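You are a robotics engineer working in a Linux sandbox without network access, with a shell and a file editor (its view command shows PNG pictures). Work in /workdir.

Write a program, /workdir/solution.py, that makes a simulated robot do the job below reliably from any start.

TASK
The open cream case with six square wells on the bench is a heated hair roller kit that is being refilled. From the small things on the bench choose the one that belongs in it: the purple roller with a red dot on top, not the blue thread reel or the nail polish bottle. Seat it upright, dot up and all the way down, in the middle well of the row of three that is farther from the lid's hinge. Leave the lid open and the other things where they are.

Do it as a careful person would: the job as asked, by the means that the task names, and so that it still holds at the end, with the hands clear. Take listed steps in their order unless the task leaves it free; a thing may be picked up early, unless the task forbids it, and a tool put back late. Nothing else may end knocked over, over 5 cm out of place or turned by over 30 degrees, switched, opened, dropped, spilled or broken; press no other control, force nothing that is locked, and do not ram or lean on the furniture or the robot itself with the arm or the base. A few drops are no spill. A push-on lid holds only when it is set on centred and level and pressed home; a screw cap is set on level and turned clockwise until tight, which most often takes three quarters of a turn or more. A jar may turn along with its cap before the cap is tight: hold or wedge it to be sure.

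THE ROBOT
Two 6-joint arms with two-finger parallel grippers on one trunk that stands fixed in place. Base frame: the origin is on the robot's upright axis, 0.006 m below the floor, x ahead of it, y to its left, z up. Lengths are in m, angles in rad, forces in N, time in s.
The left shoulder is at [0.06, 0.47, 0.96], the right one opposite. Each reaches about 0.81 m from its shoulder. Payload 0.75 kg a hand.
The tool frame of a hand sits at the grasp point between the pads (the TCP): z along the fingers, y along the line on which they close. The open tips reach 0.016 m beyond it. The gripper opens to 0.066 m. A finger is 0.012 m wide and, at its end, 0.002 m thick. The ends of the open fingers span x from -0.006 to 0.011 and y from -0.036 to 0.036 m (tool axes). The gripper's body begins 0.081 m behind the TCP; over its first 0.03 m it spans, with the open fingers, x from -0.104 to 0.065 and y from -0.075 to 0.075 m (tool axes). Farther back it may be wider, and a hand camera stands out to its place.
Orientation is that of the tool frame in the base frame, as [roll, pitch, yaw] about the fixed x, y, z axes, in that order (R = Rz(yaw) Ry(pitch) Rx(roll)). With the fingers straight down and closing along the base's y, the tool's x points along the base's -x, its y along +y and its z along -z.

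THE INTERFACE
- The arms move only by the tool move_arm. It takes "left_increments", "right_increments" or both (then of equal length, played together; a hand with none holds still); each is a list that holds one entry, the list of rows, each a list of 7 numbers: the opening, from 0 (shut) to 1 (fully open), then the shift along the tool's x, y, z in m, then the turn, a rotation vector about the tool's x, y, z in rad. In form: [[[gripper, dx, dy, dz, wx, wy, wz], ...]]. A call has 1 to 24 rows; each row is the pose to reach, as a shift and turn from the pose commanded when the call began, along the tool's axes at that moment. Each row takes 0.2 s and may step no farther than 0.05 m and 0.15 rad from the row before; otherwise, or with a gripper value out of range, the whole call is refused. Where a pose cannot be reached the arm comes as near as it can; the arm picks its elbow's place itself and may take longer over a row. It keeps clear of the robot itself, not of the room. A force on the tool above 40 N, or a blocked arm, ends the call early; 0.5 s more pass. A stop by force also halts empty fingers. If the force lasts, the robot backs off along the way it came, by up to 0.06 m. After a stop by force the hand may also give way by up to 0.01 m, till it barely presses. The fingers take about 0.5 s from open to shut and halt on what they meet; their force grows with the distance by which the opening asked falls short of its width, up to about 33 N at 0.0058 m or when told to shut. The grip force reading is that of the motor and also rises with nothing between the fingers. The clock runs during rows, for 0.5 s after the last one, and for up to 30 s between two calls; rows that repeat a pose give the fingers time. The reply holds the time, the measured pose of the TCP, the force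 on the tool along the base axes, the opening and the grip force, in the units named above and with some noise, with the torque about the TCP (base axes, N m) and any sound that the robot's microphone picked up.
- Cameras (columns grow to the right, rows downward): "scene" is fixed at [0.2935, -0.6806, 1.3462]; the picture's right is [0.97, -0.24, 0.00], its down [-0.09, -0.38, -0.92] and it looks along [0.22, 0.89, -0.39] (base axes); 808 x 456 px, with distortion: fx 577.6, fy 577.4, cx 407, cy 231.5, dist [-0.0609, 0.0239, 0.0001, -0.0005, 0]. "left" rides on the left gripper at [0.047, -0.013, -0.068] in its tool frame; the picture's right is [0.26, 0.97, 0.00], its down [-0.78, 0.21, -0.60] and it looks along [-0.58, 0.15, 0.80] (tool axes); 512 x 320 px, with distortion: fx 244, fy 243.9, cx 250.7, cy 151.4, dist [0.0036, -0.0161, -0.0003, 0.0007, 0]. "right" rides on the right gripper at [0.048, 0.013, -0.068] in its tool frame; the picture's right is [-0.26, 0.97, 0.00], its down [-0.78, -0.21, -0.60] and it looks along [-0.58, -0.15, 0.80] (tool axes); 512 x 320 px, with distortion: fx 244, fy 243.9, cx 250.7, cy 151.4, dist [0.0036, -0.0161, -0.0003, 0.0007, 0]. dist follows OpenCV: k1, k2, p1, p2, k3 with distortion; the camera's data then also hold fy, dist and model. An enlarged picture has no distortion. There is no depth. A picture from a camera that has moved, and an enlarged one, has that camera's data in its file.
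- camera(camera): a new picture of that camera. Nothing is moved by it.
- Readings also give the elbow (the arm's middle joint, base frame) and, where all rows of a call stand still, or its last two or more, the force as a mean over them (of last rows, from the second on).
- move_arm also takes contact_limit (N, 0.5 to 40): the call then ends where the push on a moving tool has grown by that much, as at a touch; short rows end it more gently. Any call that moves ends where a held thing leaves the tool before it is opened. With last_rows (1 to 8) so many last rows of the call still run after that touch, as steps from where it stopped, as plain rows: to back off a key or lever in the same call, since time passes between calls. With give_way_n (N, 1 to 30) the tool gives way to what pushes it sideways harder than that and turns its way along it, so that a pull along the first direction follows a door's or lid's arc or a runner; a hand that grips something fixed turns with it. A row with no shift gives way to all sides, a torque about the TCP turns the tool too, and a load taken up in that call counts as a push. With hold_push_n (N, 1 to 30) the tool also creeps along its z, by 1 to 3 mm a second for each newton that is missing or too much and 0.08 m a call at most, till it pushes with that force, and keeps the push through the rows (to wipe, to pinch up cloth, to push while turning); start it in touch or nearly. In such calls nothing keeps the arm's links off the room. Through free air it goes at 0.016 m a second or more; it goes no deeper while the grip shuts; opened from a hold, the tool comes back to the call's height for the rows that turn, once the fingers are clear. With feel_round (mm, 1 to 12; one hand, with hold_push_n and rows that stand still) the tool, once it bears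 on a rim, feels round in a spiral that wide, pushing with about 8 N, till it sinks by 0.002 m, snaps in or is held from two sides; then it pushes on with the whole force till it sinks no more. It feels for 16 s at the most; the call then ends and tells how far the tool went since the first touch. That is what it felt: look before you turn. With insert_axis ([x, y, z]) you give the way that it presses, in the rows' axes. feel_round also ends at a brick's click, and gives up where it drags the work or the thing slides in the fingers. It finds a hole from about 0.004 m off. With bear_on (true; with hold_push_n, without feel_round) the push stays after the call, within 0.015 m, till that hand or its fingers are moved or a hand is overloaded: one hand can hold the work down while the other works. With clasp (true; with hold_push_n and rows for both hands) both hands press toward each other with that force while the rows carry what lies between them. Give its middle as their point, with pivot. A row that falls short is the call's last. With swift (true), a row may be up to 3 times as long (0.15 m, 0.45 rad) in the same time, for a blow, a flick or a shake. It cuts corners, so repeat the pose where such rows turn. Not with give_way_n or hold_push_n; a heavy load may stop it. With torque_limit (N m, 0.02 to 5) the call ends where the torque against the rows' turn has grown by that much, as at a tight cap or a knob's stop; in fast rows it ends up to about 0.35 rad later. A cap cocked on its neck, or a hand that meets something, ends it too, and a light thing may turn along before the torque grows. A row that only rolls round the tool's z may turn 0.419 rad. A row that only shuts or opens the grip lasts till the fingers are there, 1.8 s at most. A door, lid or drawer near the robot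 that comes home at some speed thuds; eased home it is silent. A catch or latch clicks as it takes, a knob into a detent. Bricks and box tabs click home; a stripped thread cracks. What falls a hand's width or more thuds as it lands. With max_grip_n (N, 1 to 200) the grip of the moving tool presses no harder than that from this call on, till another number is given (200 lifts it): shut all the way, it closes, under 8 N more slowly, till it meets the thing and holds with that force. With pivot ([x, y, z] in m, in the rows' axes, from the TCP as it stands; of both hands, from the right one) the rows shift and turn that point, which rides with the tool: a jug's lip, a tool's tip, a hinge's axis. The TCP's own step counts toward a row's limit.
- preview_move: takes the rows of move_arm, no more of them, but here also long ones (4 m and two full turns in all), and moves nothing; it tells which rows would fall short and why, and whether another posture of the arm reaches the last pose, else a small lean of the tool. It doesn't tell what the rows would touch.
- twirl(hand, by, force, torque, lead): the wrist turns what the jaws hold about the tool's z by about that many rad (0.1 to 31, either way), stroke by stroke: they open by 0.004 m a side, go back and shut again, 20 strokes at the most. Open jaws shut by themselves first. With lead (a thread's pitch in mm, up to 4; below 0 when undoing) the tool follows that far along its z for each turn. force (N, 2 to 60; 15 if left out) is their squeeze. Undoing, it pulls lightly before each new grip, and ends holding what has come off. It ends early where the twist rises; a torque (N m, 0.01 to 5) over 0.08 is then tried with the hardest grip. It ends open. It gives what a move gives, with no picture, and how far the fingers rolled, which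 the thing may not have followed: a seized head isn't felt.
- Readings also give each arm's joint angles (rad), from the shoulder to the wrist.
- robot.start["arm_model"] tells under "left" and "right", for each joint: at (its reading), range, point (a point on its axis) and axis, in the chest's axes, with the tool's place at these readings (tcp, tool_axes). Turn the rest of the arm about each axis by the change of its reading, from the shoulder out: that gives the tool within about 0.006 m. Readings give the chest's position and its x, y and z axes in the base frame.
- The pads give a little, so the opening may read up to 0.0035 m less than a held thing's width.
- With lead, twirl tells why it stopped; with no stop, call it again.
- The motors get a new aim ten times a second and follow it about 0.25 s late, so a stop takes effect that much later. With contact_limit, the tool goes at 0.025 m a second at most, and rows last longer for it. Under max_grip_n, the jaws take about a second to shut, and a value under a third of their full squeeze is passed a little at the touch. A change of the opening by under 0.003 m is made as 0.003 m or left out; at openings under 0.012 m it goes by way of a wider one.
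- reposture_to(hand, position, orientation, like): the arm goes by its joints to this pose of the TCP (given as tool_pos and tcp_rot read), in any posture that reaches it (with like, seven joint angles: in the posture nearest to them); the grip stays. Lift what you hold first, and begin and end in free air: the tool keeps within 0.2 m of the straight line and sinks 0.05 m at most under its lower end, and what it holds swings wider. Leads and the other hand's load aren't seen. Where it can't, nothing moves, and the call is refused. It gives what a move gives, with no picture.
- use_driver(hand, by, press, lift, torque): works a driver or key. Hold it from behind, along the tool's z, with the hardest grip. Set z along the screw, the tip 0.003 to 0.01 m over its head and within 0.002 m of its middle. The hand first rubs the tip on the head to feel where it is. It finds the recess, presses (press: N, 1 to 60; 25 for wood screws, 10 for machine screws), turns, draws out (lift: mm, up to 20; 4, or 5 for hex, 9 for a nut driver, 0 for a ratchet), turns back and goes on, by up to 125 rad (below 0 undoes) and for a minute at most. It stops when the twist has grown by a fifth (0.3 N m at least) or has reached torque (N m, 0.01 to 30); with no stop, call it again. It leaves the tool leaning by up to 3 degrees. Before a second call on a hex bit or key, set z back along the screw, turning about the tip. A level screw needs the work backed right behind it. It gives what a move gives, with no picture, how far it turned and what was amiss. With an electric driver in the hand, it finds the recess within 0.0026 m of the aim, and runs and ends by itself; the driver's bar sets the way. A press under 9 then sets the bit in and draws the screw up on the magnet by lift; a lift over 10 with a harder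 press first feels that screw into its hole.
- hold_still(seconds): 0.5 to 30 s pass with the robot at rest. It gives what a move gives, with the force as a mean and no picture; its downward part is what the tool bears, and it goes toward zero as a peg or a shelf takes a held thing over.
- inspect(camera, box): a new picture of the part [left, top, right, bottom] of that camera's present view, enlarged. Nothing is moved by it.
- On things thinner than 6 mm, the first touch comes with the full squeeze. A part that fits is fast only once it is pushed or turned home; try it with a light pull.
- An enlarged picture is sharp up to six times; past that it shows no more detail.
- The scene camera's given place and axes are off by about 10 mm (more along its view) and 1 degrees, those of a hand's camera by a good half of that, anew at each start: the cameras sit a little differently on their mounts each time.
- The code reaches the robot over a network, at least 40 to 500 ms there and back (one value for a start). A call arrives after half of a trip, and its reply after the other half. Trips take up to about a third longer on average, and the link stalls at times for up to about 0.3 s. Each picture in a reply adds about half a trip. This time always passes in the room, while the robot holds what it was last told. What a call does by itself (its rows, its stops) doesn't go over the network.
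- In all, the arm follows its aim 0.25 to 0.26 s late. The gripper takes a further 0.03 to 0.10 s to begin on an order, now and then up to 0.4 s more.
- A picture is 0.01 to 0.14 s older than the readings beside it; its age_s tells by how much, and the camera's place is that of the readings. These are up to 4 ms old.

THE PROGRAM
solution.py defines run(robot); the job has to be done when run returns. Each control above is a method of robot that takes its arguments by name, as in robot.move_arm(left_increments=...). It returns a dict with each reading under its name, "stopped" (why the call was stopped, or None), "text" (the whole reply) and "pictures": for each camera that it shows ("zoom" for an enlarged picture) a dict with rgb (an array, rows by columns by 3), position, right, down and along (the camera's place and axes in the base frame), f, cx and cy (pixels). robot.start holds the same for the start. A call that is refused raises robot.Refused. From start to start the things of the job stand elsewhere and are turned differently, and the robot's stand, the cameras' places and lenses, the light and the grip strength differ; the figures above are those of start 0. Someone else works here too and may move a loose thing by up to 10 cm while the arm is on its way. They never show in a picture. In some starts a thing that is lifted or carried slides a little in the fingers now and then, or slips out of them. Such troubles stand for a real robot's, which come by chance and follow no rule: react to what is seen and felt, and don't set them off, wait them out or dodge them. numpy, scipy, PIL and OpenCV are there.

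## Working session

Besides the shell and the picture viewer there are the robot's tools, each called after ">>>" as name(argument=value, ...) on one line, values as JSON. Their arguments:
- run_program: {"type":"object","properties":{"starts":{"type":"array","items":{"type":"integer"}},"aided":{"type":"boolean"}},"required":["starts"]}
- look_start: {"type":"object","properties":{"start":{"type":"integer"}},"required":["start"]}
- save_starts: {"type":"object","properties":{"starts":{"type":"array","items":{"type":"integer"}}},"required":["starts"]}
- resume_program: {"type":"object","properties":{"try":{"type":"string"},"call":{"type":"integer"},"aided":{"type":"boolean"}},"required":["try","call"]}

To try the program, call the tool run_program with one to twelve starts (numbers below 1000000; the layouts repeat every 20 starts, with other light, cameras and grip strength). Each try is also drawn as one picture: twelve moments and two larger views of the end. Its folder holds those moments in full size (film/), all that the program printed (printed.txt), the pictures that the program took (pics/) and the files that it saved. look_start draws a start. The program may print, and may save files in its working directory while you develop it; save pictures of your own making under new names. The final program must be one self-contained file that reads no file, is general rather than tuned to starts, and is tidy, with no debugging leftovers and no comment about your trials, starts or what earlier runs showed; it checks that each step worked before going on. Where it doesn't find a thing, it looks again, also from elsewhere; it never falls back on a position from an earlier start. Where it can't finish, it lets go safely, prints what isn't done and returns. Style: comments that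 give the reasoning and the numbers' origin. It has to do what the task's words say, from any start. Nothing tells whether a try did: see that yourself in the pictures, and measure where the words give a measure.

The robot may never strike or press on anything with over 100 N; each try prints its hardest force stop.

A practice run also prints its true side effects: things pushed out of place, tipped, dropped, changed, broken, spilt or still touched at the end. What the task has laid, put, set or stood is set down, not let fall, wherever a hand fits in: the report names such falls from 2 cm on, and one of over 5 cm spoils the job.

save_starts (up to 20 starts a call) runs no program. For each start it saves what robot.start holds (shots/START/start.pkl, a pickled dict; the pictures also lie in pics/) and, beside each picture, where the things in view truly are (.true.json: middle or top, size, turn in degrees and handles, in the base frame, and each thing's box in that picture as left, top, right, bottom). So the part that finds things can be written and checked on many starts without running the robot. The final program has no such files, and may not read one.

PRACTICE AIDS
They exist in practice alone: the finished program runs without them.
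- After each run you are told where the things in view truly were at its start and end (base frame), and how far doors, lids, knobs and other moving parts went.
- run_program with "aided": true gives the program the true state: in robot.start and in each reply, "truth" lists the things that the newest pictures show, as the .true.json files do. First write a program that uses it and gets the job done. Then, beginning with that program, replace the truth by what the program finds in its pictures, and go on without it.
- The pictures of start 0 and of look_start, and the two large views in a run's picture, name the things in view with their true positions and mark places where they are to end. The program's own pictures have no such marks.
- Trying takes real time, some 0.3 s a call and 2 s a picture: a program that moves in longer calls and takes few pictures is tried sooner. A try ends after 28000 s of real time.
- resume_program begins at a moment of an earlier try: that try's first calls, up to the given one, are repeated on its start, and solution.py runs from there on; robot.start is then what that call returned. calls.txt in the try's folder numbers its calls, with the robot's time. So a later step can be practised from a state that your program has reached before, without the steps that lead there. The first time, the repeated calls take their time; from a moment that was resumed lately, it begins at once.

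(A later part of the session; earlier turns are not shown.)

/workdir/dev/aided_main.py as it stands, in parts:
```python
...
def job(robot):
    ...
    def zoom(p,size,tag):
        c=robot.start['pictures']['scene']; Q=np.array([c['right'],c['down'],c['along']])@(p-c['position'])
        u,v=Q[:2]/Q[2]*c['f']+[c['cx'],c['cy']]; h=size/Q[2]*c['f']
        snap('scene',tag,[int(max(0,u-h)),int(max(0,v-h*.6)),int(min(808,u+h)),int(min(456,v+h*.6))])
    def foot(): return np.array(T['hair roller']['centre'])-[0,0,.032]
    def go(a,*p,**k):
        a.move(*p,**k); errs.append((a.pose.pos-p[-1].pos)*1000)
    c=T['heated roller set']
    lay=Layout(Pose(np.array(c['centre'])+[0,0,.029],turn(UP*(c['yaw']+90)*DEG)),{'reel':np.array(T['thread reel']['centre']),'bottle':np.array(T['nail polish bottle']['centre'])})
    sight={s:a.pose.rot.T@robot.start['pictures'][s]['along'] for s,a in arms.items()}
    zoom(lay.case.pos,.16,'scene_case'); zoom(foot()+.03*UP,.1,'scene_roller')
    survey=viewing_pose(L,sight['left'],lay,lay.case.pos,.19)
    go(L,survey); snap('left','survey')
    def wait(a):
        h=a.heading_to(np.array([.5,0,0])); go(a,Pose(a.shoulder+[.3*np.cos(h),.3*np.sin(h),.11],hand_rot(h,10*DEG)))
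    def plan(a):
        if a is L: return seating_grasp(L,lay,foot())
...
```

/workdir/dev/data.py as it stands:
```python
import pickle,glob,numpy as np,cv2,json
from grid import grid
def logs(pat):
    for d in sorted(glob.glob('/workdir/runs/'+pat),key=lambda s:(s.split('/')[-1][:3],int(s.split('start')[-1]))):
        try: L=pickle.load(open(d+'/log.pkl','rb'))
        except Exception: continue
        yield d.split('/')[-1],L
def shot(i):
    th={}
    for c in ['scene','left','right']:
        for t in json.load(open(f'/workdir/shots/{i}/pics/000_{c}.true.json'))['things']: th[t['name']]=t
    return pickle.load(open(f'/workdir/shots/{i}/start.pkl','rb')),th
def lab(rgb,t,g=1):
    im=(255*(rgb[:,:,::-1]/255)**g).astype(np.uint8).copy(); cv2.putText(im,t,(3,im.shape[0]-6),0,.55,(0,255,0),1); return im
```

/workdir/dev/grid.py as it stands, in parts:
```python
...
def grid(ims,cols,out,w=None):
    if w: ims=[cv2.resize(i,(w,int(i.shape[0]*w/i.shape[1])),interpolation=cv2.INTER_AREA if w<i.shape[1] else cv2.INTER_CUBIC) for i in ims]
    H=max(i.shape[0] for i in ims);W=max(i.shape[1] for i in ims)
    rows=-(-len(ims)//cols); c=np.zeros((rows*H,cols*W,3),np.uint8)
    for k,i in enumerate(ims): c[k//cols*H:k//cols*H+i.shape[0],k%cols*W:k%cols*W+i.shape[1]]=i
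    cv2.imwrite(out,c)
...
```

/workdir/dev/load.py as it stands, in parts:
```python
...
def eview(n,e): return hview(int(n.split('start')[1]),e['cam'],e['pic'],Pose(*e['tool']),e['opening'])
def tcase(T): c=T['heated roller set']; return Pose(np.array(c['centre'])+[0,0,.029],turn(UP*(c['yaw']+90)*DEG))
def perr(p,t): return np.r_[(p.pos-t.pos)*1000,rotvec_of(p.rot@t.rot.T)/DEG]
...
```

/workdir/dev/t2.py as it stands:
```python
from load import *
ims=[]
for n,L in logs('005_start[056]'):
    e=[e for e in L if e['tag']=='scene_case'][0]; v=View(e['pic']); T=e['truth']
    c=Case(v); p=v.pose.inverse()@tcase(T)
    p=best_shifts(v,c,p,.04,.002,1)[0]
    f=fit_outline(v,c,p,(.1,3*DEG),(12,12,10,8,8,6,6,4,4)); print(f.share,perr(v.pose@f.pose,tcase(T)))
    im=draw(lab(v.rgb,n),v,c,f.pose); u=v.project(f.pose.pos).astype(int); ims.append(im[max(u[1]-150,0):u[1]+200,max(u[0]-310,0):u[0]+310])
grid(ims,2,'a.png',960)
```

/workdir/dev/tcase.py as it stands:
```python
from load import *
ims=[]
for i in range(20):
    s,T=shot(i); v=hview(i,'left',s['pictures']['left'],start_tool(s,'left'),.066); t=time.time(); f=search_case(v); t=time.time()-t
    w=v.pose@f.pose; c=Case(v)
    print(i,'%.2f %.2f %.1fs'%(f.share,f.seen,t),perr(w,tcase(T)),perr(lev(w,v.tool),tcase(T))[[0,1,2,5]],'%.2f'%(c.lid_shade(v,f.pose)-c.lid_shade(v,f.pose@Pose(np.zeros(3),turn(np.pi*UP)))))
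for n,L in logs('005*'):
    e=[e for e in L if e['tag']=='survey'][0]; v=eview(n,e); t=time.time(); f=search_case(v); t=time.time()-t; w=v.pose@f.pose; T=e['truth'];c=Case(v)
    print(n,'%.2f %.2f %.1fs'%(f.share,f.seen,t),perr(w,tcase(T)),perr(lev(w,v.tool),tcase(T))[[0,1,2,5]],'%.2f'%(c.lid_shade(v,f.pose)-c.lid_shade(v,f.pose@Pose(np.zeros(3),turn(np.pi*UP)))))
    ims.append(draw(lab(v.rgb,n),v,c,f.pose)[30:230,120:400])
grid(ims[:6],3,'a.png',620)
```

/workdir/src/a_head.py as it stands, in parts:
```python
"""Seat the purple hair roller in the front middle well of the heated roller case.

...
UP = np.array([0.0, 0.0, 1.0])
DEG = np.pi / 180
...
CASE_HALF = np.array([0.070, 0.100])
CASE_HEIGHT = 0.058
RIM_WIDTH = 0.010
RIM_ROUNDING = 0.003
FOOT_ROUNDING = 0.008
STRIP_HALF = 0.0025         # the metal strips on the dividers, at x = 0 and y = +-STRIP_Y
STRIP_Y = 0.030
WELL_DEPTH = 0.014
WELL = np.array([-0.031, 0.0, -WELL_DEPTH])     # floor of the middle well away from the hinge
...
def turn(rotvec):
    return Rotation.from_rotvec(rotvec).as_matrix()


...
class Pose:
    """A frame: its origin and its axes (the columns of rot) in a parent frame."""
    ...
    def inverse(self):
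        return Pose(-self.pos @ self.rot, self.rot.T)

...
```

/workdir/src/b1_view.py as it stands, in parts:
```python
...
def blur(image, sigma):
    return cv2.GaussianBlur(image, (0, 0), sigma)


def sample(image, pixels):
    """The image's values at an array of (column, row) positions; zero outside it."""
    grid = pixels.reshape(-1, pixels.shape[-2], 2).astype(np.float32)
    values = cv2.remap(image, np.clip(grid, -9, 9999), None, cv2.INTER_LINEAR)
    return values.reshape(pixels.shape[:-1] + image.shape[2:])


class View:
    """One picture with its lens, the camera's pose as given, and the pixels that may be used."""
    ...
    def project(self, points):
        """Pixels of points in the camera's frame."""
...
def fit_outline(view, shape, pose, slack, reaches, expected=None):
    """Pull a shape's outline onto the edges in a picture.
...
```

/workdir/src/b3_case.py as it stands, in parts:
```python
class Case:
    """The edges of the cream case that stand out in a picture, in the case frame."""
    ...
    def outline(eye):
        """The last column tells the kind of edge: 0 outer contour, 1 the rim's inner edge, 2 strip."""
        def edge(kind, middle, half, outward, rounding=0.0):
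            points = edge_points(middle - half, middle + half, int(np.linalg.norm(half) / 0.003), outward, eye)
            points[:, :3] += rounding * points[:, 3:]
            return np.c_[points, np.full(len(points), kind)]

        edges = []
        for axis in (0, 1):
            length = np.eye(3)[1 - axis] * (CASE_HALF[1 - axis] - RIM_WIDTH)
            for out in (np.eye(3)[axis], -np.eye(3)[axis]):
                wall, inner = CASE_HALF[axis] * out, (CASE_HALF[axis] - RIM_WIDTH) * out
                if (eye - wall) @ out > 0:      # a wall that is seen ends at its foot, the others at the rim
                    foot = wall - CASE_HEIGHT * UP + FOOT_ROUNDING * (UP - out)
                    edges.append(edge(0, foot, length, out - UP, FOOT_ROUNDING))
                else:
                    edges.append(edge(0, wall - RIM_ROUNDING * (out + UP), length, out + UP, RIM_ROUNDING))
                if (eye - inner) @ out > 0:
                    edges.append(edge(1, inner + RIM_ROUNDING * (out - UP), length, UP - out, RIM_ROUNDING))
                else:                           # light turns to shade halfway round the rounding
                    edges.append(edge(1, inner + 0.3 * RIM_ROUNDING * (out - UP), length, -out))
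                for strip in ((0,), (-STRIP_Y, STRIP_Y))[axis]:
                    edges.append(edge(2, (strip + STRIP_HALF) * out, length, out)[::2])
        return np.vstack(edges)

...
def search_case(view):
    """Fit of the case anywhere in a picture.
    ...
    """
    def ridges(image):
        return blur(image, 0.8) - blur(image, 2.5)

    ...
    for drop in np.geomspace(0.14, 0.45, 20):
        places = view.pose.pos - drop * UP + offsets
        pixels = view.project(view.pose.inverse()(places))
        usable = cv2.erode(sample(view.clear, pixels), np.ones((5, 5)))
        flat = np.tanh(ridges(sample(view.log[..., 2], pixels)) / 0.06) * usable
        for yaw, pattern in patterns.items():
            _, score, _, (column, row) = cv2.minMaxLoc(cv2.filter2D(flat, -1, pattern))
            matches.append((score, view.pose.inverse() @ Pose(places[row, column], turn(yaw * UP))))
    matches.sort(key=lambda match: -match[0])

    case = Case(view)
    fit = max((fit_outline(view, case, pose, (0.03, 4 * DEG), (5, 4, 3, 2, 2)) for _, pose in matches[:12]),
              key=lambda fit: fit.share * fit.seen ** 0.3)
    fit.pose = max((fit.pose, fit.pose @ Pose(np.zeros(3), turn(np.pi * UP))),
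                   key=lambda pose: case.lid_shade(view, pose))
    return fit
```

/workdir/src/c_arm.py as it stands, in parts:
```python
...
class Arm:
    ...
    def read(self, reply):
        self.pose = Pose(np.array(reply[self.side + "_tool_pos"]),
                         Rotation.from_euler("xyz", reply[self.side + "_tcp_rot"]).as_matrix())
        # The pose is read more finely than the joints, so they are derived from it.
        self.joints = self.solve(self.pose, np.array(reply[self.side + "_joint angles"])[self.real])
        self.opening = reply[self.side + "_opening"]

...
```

View /workdir/dev/a.png

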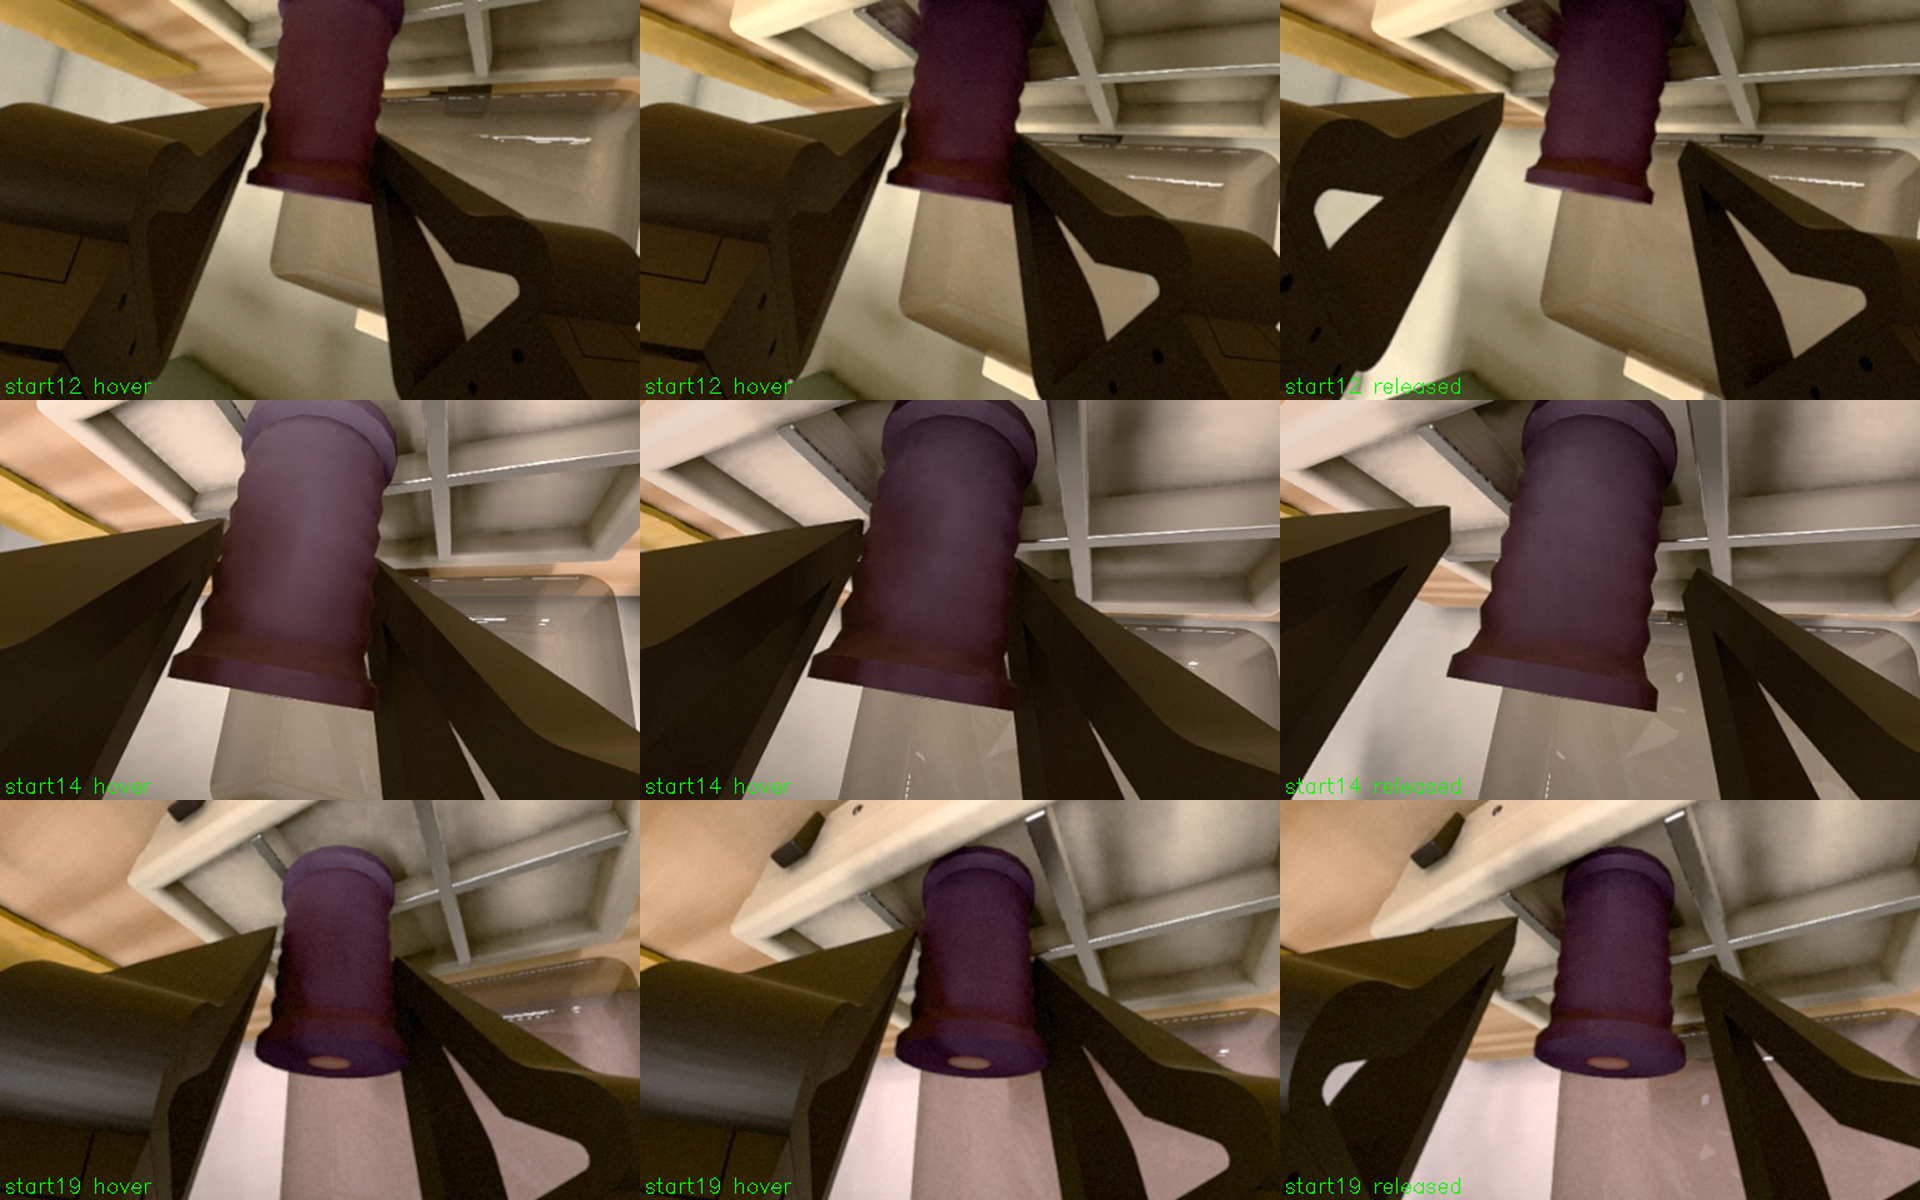

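```bash
cd /workdir/dev && sed -i 's/p,.04,.002,1/p,.042,.003,1/' t2.py && python t2.py
```

```text
0.7206466152640804 [-10.3  11.6   4.    0.4   0.5   1. ]
0.666014318800158 [-2.3 -1.1  6.9 -0.1  0.8  0.3]
0.7323389593160378 [10.1 -1.4 -3.5 -0.  -0.   0.9]
```

View /workdir/dev/a.png

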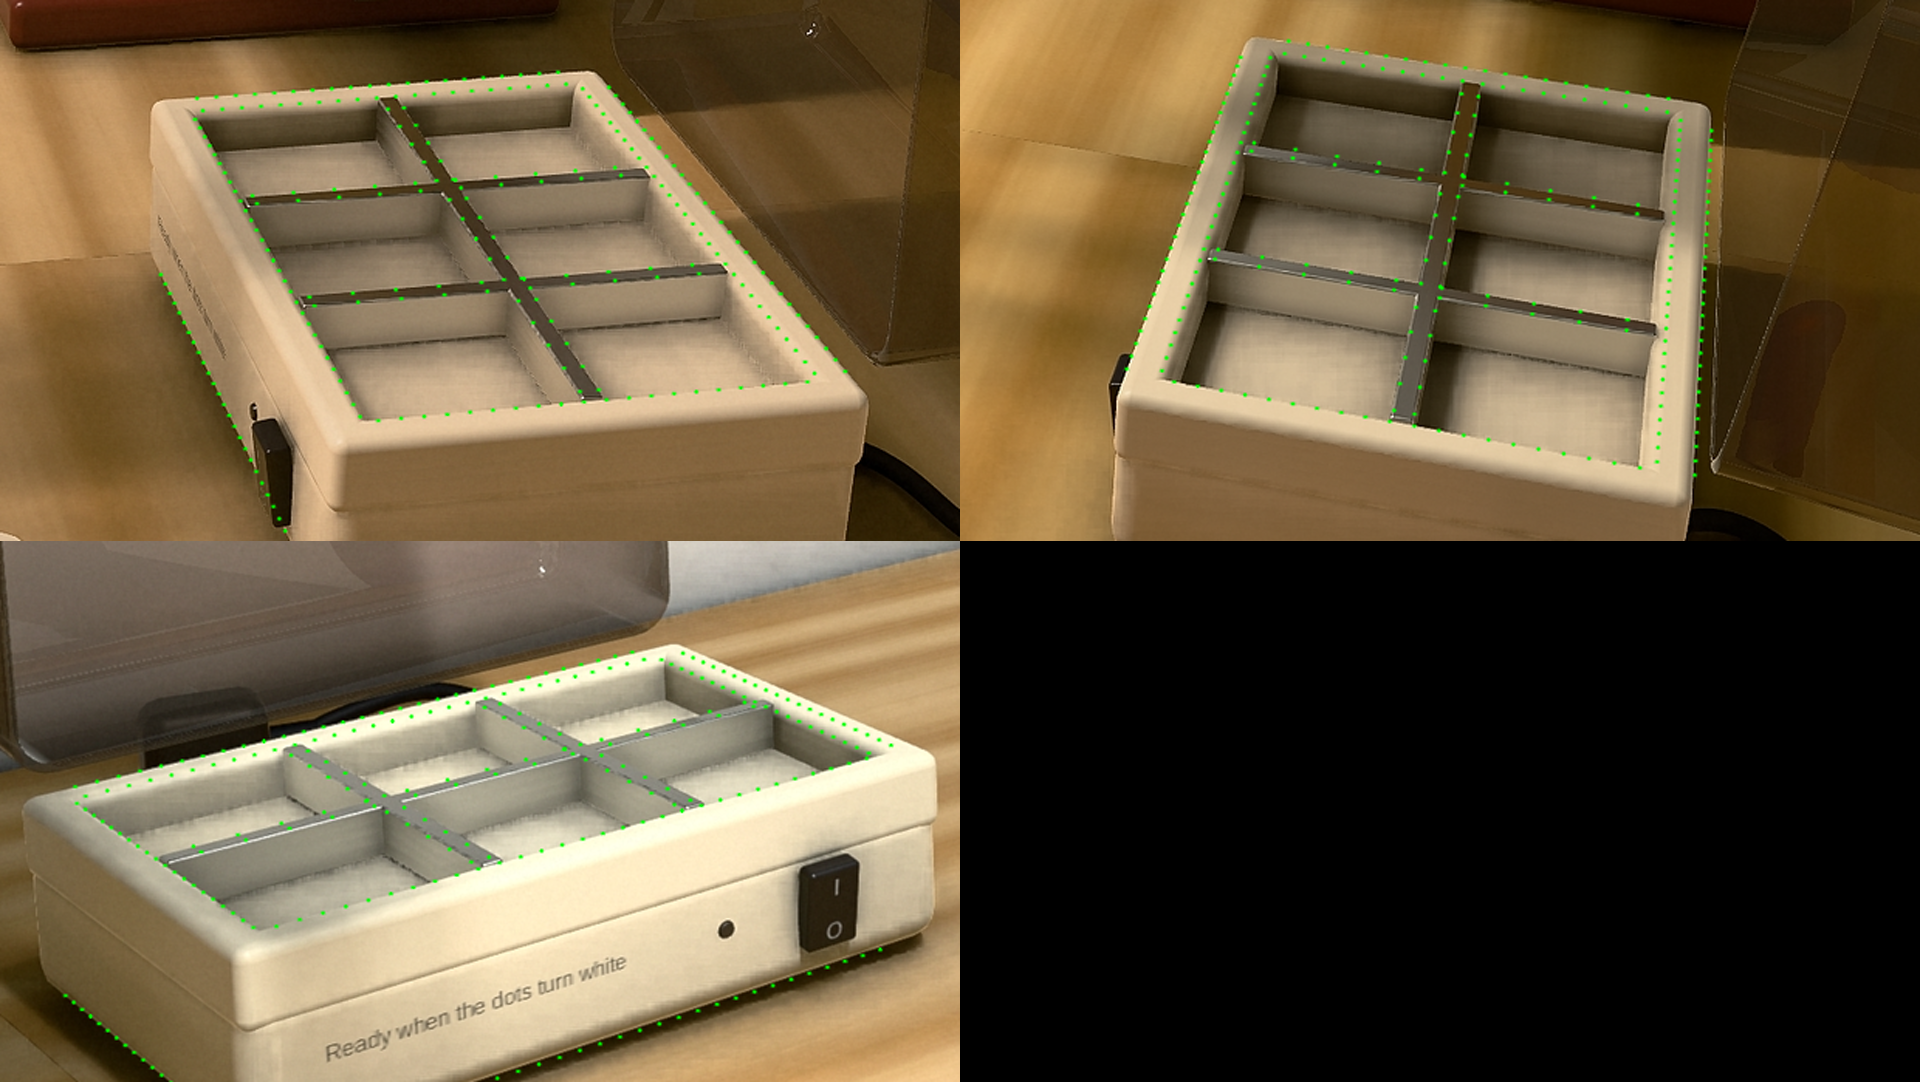

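```bash
cd /workdir && python - <<'E'
p='/workdir/src/b3_case.py'; s=open(p).read()
s=s.replace("""                else:                           # light turns to shade halfway round the rounding
                    edges.append(edge(1, inner + 0.3 * RIM_ROUNDING * (out - UP), length, -out))""","""                else:                           # light turns to shade where the rounding ends
                    edges.append(edge(1, inner - SH * UP, length, -out))""")
s=s.replace("(strip + STRIP_HALF) * out, length","(strip + STRIP_HALF) * out - SZ*UP, length")
s="SH=.003;SZ=0.0\n"+s
old=s[s.index("    def ridges(image):"):s.index("    matches.sort")]
new='''    def detail(image):
        return blur(image, 0.8) - blur(image, 3)

    cell = 0.004
    offsets = np.stack(np.meshgrid(*[np.arange(-150, 151) * cell] * 2, 0), -1)[:, :, 0]
    patterns = {}
    for yaw in np.arange(0, 180, 6) * DEG:
        x, y, _ = np.moveaxis(np.abs(offsets[115:-115, 115:-115] @ turn(yaw * UP)), -1, 0)
        inset = np.minimum(CASE_HALF[0] - x, CASE_HALF[1] - y)
        shade = (inset > RIM_WIDTH) * (1 + (np.minimum(x, np.abs(y - STRIP_Y)) < 1.5 * cell))
        patterns[yaw] = detail(np.dstack([-shade, inset > 0]).astype(np.float32))
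    red, _, blue = np.moveaxis(view.log, -1, 0)
    matches = []
    for drop in np.geomspace(0.14, 0.45, 20):
        places = view.pose.pos - drop * UP + offsets
        pixels = view.project(view.pose.inverse()(places))
        usable = cv2.erode(sample(view.clear, pixels), np.ones((7, 7)))
        flat = [np.tanh(detail(sample(image, pixels)) / 0.06) * usable for image in (red, blue - red)]
        for yaw, pattern in patterns.items():
            scores = sum(cv2.filter2D(flat[k], -1, pattern[..., k]) for k in (0, 1))
            _, score, _, (column, row) = cv2.minMaxLoc(scores)
            matches.append((score, view.pose.inverse() @ Pose(places[row, column], turn(yaw * UP))))
'''
s=s.replace(old,new); open(p,'w').write(s)
E
cd dev && cat > t3.py <<'E'
import load
from load import *
V=[]
for n,L in logs('005*'):
    e=[e for e in L if e['tag']=='survey'][0]; v=eview(n,e); V.append((v,search_case(v).pose,tcase(e['truth'])))
def ev(**k):
    old={a:getattr(load,a) for a in k}; load.__dict__.update(k)
    F=[fit_outline(v,Case(v),p,(.03,5*DEG),(4,3,2,2,2,1.5)) for v,p,t in V]; load.__dict__.update(old)
    E=np.array([perr(v.pose@f.pose,t) for (v,p,t),f in zip(V,F)])
    print(k,'%.3f'%np.mean([f.share for f in F]),E.mean(0),E.std(0))
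for sh in(.001,.002,.003,.004): ev(SH=sh)
for r in(.002,.005,.008,.012): ev(FOOT_ROUNDING=r)
for r in(-.001,.001,.002): ev(SZ=r)
for r in(.002,.004): ev(RIM_ROUNDING=r)
for r in(.009,.011): ev(RIM_WIDTH=r)
for r in(.029,.031): ev(STRIP_Y=r)
for r in(.002,.003): ev(STRIP_HALF=r)
E
python t3.py; python tcase.py | cut -c1-110
```

```text
{'SH': 0.001} 0.657 [-1.2  1.3 -3.2 -0.  -0.1 -0.2] [1.9 3.9 3.7 2.  1.4 2.4]
{'SH': 0.002} 0.683 [-1.1  1.3 -3.4  0.1 -0.1 -0.1] [2.1 3.9 3.6 2.  1.4 2.4]
{'SH': 0.003} 0.760 [-1.2  1.3 -3.3 -0.5 -0.  -0.4] [2.  3.9 3.6 1.8 1.4 2.4]
{'SH': 0.004} 0.802 [-1.3  1.2 -3.2 -0.7  0.  -0.5] [2.  3.9 3.6 1.7 1.4 2.4]
{'FOOT_ROUNDING': 0.002} 0.698 [ 1.  -0.3 -5.9 -0.6 -0.9 -0.5] [2.9 3.8 2.6 1.7 1.1 2.4]
{'FOOT_ROUNDING': 0.005} 0.743 [ 0.2  0.6 -4.8 -0.6 -0.6 -0.5] [2.3 4.2 3.6 1.9 1.5 2.3]
{'FOOT_ROUNDING': 0.008} 0.760 [-1.2  1.3 -3.3 -0.5 -0.  -0.4] [2.  3.9 3.6 1.8 1.4 2.4]
{'FOOT_ROUNDING': 0.012} 0.732 [-3.1  1.3 -1.2  0.3  0.9 -0. ] [1.8 4.  3.5 2.  1.5 2.3]
{'SZ': -0.001} 0.753 [-1.   1.6 -3.8 -0.9 -0.  -0.6] [2.  3.9 3.5 1.8 1.4 2.4]
{'SZ': 0.001} 0.736 [-1.3  1.1 -3.  -0.4  0.  -0.3] [2.1 4.  3.6 1.9 1.5 2.4]
{'SZ': 0.002} 0.701 [-1.3  0.7 -3.  -0.5  0.  -0.3] [2.1 4.1 3.7 1.9 1.5 2.3]
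{'RIM_ROUNDING': 0.002} 0.778 [-0.9  0.9 -4.1 -0.5 -0.2 -0.4] [2.1 4.1 3.6 1.8 1.5 2.4]
{'RIM_ROUNDING': 0.004} 0.721 [-1.4  1.6 -2.7 -0.4  0.1 -0.4] [2.  3.8 3.6 1.8 1.4 2.5]
{'RIM_WIDTH': 0.009} 0.681 [-1.   1.2 -3.  -0.4  0.7 -0.3] [1.9 4.2 3.6 1.8 1.5 2.4]
{'RIM_WIDTH': 0.011} 0.808 [-1.6  1.2 -3.  -0.8 -0.2 -0.6] [2.1 3.9 2.5 1.8 1.2 2.4]
{'STRIP_Y': 0.029} 0.770 [-1.4  0.9 -3.  -0.3  0.  -0.4] [2.  3.9 3.7 1.9 1.5 2.4]
{'STRIP_Y': 0.031} 0.743 [-1.   1.8 -3.7 -1.  -0.  -0.7] [1.9 3.8 3.7 1.6 1.4 2.5]
{'STRIP_HALF': 0.002} 0.751 [-1.2  1.1 -3.2 -0.4 -0.  -0.4] [2.  4.  3.7 1.8 1.4 2.4]
{'STRIP_HALF': 0.003} 0.752 [-1.2  1.2 -3.4 -0.5 -0.1 -0.4] [2.  4.  3.5 1.7 1.4 2.4]
0 0.78 1.00 3.6s [ 6.9 -5.6 11.3  0.  -2.1 -0.8] [ 0.6 -5.6 -2.3 -0.8] 0.50
1 0.87 0.76 3.6s [ 3.7 -8.2 -3.2  1.  -0.8 -3.7] [  0.6 -11.9  -5.7  -3.7] 0.48
2 0.73 0.87 3.5s [ 9.1 -7.   3.2  0.6 -2.3 -2.4] [ 0.3 -9.  -7.9 -2.4] 0.45
3 0.89 0.94 3.5s [ 5.3 -6.5  4.  -1.  -1.  -1.5] [ 2.  -3.  -1.6 -1.5] 0.60
4 0.80 0.99 3.6s [ -4.8  23.6 -11.1   0.3   1.8   2.6] [ 1.8 22.8 -0.3  2.6] 0.63
5 0.73 1.00 3.5s [-0.5  8.8 -8.3  0.2  0.4  1.3] [ 0.6  8.2 -6.6  1.3] 0.45
6 0.93 0.51 3.4s [-0.4 -7.6  0.7 -1.6  0.2  2.9] [ 0.1 -2.6 -1.5  2.9] 0.84
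7 0.86 1.00 3.5s [ 4.2  3.7  0.3  0.9  0.3 -0.6] [ 5.1  1.   1.6 -0.6] 0.56
8 0.87 1.00 3.5s [ 6.7 -9.7 -1.4  2.6  0.1 -4.4] [  6.8 -17.4  -1.4  -4.4] 0.56
9 0.88 0.81 3.4s [  1.4  12.7 -10.4  -0.2   0.6   3.6] [ 3.4 13.5 -7.6  3.6] 0.53
10 0.52 0.79 3.4s [  7.1 -29.2  21.1   4.1   4.3  -3.9] [ 17.1 -39.5  46.4  -3.9] 0.43
11 0.93 1.00 3.4s [ 2.8 17.1  3.5 -1.9 -0.9  5.3] [-0.  22.6 -1.2  5.3] 0.56
12 0.85 0.99 3.5s [-1.7  6.8 -8.  -0.1  1.2  1.1] [ 2.1  7.2 -3.4  1.1] 0.36
13 0.87 0.85 3.6s [ 2.   7.6 -1.5 -2.9  0.1  3.2] [ 1.9 18.6 -4.2  3.2] 0.78
14 0.87 1.00 3.5s [-2.4 -9.6 -5.2 -0.7  1.  -1.7] [ 0.7 -7.5 -0.7 -1.7] 0.46
15 0.89 0.60 3.5s [ -2.   -0.1 -14.9  -2.5   1.5   1.6] [  3.2   9.3 -11.3   1.6] 0.57
16 0.92 0.72 3.6s [ -3.  -14.9  -6.8  -1.2   0.5  -2.4] [ -1.5 -11.2  -6.1  -2.4] 0.53
17 0.56 0.81 3.6s [ 40.6   9.1 -15.8  -3.4  -1.1 -90.3] [ 45.3  18.2 -11.3 -90.3] 0.87
18 0.86 1.00 3.5s [ 2.7  1.9 -1.1  0.5 -0.3 -0.6] [ 1.5  0.2 -2.7 -0.6] 0.49
19 0.86 0.97 3.6s [-2.1  6.2 -7.1 -0.7  1.4  0.6] [ 2.3  8.5 -0.5  0.6] 0.44
005_start0 0.81 0.93 3.5s [ 2.3 -0.8 -0.8  0.8 -1.9 -1.5] [-1.1 -2.2 -4.7 -1.5] 0.49
005_start1 0.85 0.84 3.5s [-0.5  0.6 -2.9  1.6 -0.3 -4. ] [-1.5 -3.2 -2.3 -4. ] 0.79
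005_start2 0.75 0.87 3.5s [ 2.4 -0.2 -0.6  1.1 -1.2 -2.6] [-0.6 -2.7 -2.1 -2.6] 0.80
005_start3 0.91 0.83 3.6s [ 0.9 -3.2  0.8 -0.3 -1.  -1.2] [-1.4 -2.5 -1.8 -1.2] 0.73
005_start5 0.71 0.89 3.7s [-2.3  6.7 -4.3  0.2  1.1  1.3] [ 0.1  6.2 -1.8  1.3] 0.81
005_start6 0.89 0.86 3.5s [-3.2 -4.9  0.3 -3.3  0.4  2.1] [-2.4  3.1 -0.8  2.1] 0.77
005_start8 0.95 0.84 3.5s [-3.2  3.2 -8.1  2.2  0.9 -4.6] [-1.1 -2.6 -4.6 -4.6] 0.80
005_start9 0.84 0.86 3.6s [-2.2  7.4 -4.4 -1.1  1.3  3. ] [ 0.8 10.  -2.4  3. ] 0.71
005_start12 0.87 0.84 3.7s [-2.2  5.6 -5.7 -0.8  1.6  0.8] [ 1.8  7.6 -2.9  0.8] 0.83
005_start14 0.87 0.90 3.6s [-2.9 -3.2 -1.6 -0.8  0.5 -1.7] [-1.9 -1.5 -1.4 -1.7] 0.61
005_start15 0.64 0.90 3.7s [ -0.3  -1.4 -11.5  -3.8  -2.7   2.1] [ -6.8   7.2 -21.7   2.1] 0.80
005_start19 0.89 0.83 3.7s [-2.3  3.8 -2.4 -1.3  1.5  0.9] [ 1.4  7.  -0.5  0.9] 0.70
```

```bash
cd /workdir/dev && python - <<'E'
s=open('t3.py').read(); s=s[:s.index('for sh in')]
s+='''
import itertools
for a,b,c,d in itertools.product((.003,.004,.005),(.010,.0105,.011),(.002,.003),(.0295,)): ev(SH=a,RIM_WIDTH=b,RIM_ROUNDING=c,STRIP_Y=d)
'''
open('t3.py','w').write(s)
E
python t3.py | cut -c1-125 | sed "s/'[A-Z_]*': //g"
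cat > col.py <<'E'
from load import *
# colour statistics near the true places
im=np.full((800,1600,3),255,np.uint8)
def put(c,ref,col,m):
    for k,r in enumerate((np.zeros(3),ref)):
        d=c-r; p=(int(300+800*k+(d[0]-d[1])*300),int(450-(d[2]-d[1])*300+k*150)); cv2.circle(im,p,3 if m else 5,col,-1 if m else 1)
for k in(0,1):
    for t in np.arange(-1,1.6,.25):
        cv2.line(im,(int(300+800*k+t*300),0),(int(300+800*k+t*300),800),(200,200,200) if t else (0,0,0)); cv2.line(im,(800*k,int(450+k*150-t*300)),(800*k+790,int(450+k*150-t*300)),(200,200,200) if t else (0,0,0))
for n,L in logs('005*'):
    for e in L:
        if e['cam']=='scene': continue
        v=eview(n,e); T=e['truth']; g=v.log[v.clear>0]; ref=np.median(g[g[:,1]>np.median(g[:,1])],0)
        for nm,col in(('hair roller',(200,0,150)),('nail polish bottle',(0,0,255)),('thread reel',(255,100,0))):
            if nm!='hair roller' and e['tag'] not in('look','survey'): continue
            q=v.pose.inverse()(np.array(T[nm]['centre'])); 
            if q[2]<.02: continue
            u=v.project(q); r=max(3,int(.012/q[2]*244)); yy,xx=np.mgrid[:320,:512]; m=((xx-u[0])**2+(yy-u[1])**2<r*r)
            if m.sum()<2.5*r*r or (v.clear[m]==0).mean()>.1: continue
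            c=v.log[m]; c=c[c[:,1]<np.percentile(c[:,1],40 if nm!='hair roller' else 90)]; put(np.median(c,0),ref,col,e['tag'] in('look','survey','final'))
        if e['tag'] in('look','hover'):
            put(ref,ref*0,(0,150,200),1); put(np.median(v.log[(v.clear==0)&(v.rgb[...,1]<50)],0),ref,(0,0,0),1)
cv2.imwrite('a.png',im[100:750])
E
python col.py
```

```text
{0.003, 0.01, 0.002, 0.0295} 0.804 [-1.   0.7 -3.9 -0.3 -0.1 -0.4] [2.1 3.9 3.6
{0.003, 0.01, 0.003, 0.0295} 0.773 [-1.3  1.  -3.2 -0.3 -0.  -0.3] [2.  3.9 3.6
{0.003, 0.0105, 0.002, 0.0295} 0.823 [-1.3  0.7 -3.5 -0.5  0.  -0.4] [2.2 3.9 2
{0.003, 0.0105, 0.003, 0.0295} 0.798 [-1.3  0.9 -3.4 -0.4 -0.3 -0.3] [2.2 3.9 3
{0.003, 0.011, 0.002, 0.0295} 0.816 [-1.7  0.9 -3.2 -0.6 -0.1 -0.5] [2.2 3.8 2.
{0.003, 0.011, 0.003, 0.0295} 0.829 [-1.8  1.  -2.8 -0.5 -0.1 -0.5] [2.1 3.8 2.
{0.004, 0.01, 0.002, 0.0295} 0.834 [-1.2  0.7 -3.8 -0.4 -0.1 -0.4] [2.1 3.9 3.6
{0.004, 0.01, 0.003, 0.0295} 0.824 [-1.4  1.  -3.1 -0.5  0.  -0.5] [2.  3.9 3.5
{0.004, 0.0105, 0.002, 0.0295} 0.841 [-1.5  0.8 -3.1 -0.5  0.  -0.5] [2.2 3.9 2
{0.004, 0.0105, 0.003, 0.0295} 0.828 [-1.5  0.9 -3.2 -0.5 -0.3 -0.5] [2.1 3.9 3
{0.004, 0.011, 0.002, 0.0295} 0.816 [-1.8  0.9 -3.  -0.6 -0.3 -0.5] [2.2 3.7 2.
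{0.004, 0.011, 0.003, 0.0295} 0.843 [-1.9  1.  -2.5 -0.6 -0.1 -0.5] [2.1 3.8 2.
{0.005, 0.01, 0.002, 0.0295} 0.829 [-1.4  0.8 -3.3 -0.5 -0.2 -0.5] [2.1 3.8 3.5
{0.005, 0.01, 0.003, 0.0295} 0.826 [-1.5  0.9 -2.7 -0.6  0.  -0.5] [2.  3.9 3.5
{0.005, 0.0105, 0.002, 0.0295} 0.821 [-1.7  0.9 -2.7 -0.5 -0.2 -0.4] [2.1 3.8 2
{0.005, 0.0105, 0.003, 0.0295} 0.824 [-1.7  0.9 -2.7 -0.6 -0.3 -0.5] [2.1 3.8 3
{0.005, 0.011, 0.002, 0.0295} 0.785 [-2.   1.  -2.5 -0.4 -0.6 -0.3] [2.2 3.7 2.
{0.005, 0.011, 0.003, 0.0295} 0.817 [-2.   1.  -2.2 -0.5 -0.3 -0.5] [2.1 3.7 2.
```

View /workdir/dev/a.png

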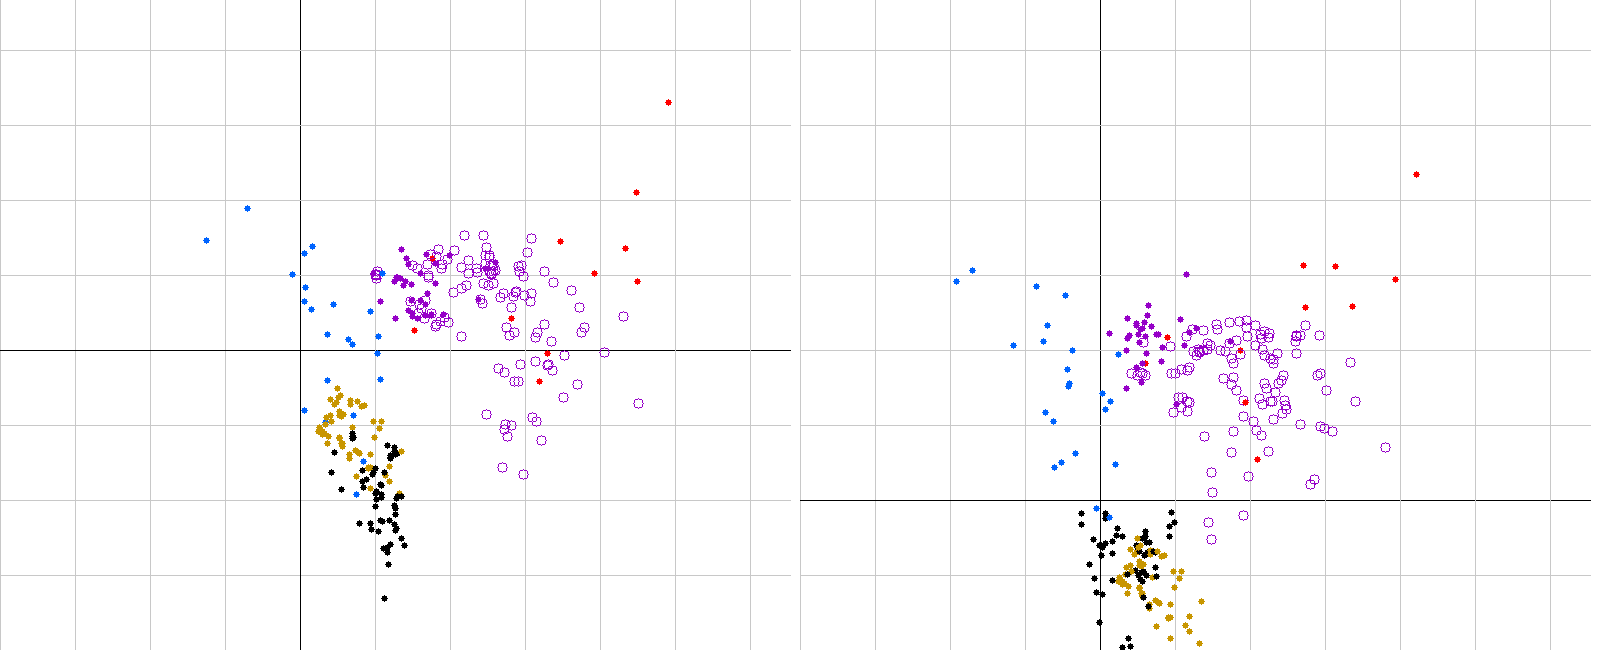

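```bash
cd /workdir && python - <<'E'
p='/workdir/src/b3_case.py'; s=open(p).read()
s=s.replace("SH=.003;SZ=0.0\n","").replace("inner - SH * UP","inner - 0.004 * UP").replace(" - SZ*UP","").replace("light turns to shade where the rounding ends","light turns to shade just below the rounding")
open(p,'w').write(s)
p='/workdir/src/a_head.py'; s=open(p).read()
s=s.replace("RIM_WIDTH = 0.010\nRIM_ROUNDING = 0.003","RIM_WIDTH = 0.0105\nRIM_ROUNDING = 0.0025").replace("STRIP_Y = 0.030\n","STRIP_Y = 0.0297\n"); open(p,'w').write(s)
E
cd dev && cat > t4.py <<'E'
from load import *
def msk(v,n):
    r,g,b=np.moveaxis(blur(v.log,1),-1,0); im=lab(v.rgb,n,.8); m=r+b-2*g
    for k,c in((((m>.25)&(b>g)&(r-g<.75)&(r-g>.15)),(255,0,255)),((r-g>.75)&(b>g),(0,0,255)),((b-r>.15)&(b-g>.15),(255,255,0)),((r-g>.75)&(b<g),(0,255,0))):
        cs,_=cv2.findContours((k&(v.clear>0)).astype(np.uint8),cv2.RETR_LIST,cv2.CHAIN_APPROX_NONE); cv2.drawContours(im,cs,-1,c,1)
    return im
ims=[msk(eview(n,e),n[4:]+e['cam']) for n,L in logs('005*') for e in L if e['tag']=='look']
grid(ims[:12],4,'a.png',480)
ims=[]
for i in range(20):
    s,T=shot(i); v=View(s['pictures']['scene']); u=v.project(v.pose.inverse()(np.array(T['hair roller']['centre']))).astype(int); im=msk(v,'')
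    x=np.clip(u[0]-160,0,488);y=np.clip(u[1]-80,0,296); ims.append(im[y:y+160,x:x+320])
grid(ims,5,'b.png',384)
E
python t4.py
```

```text
(no output)
```

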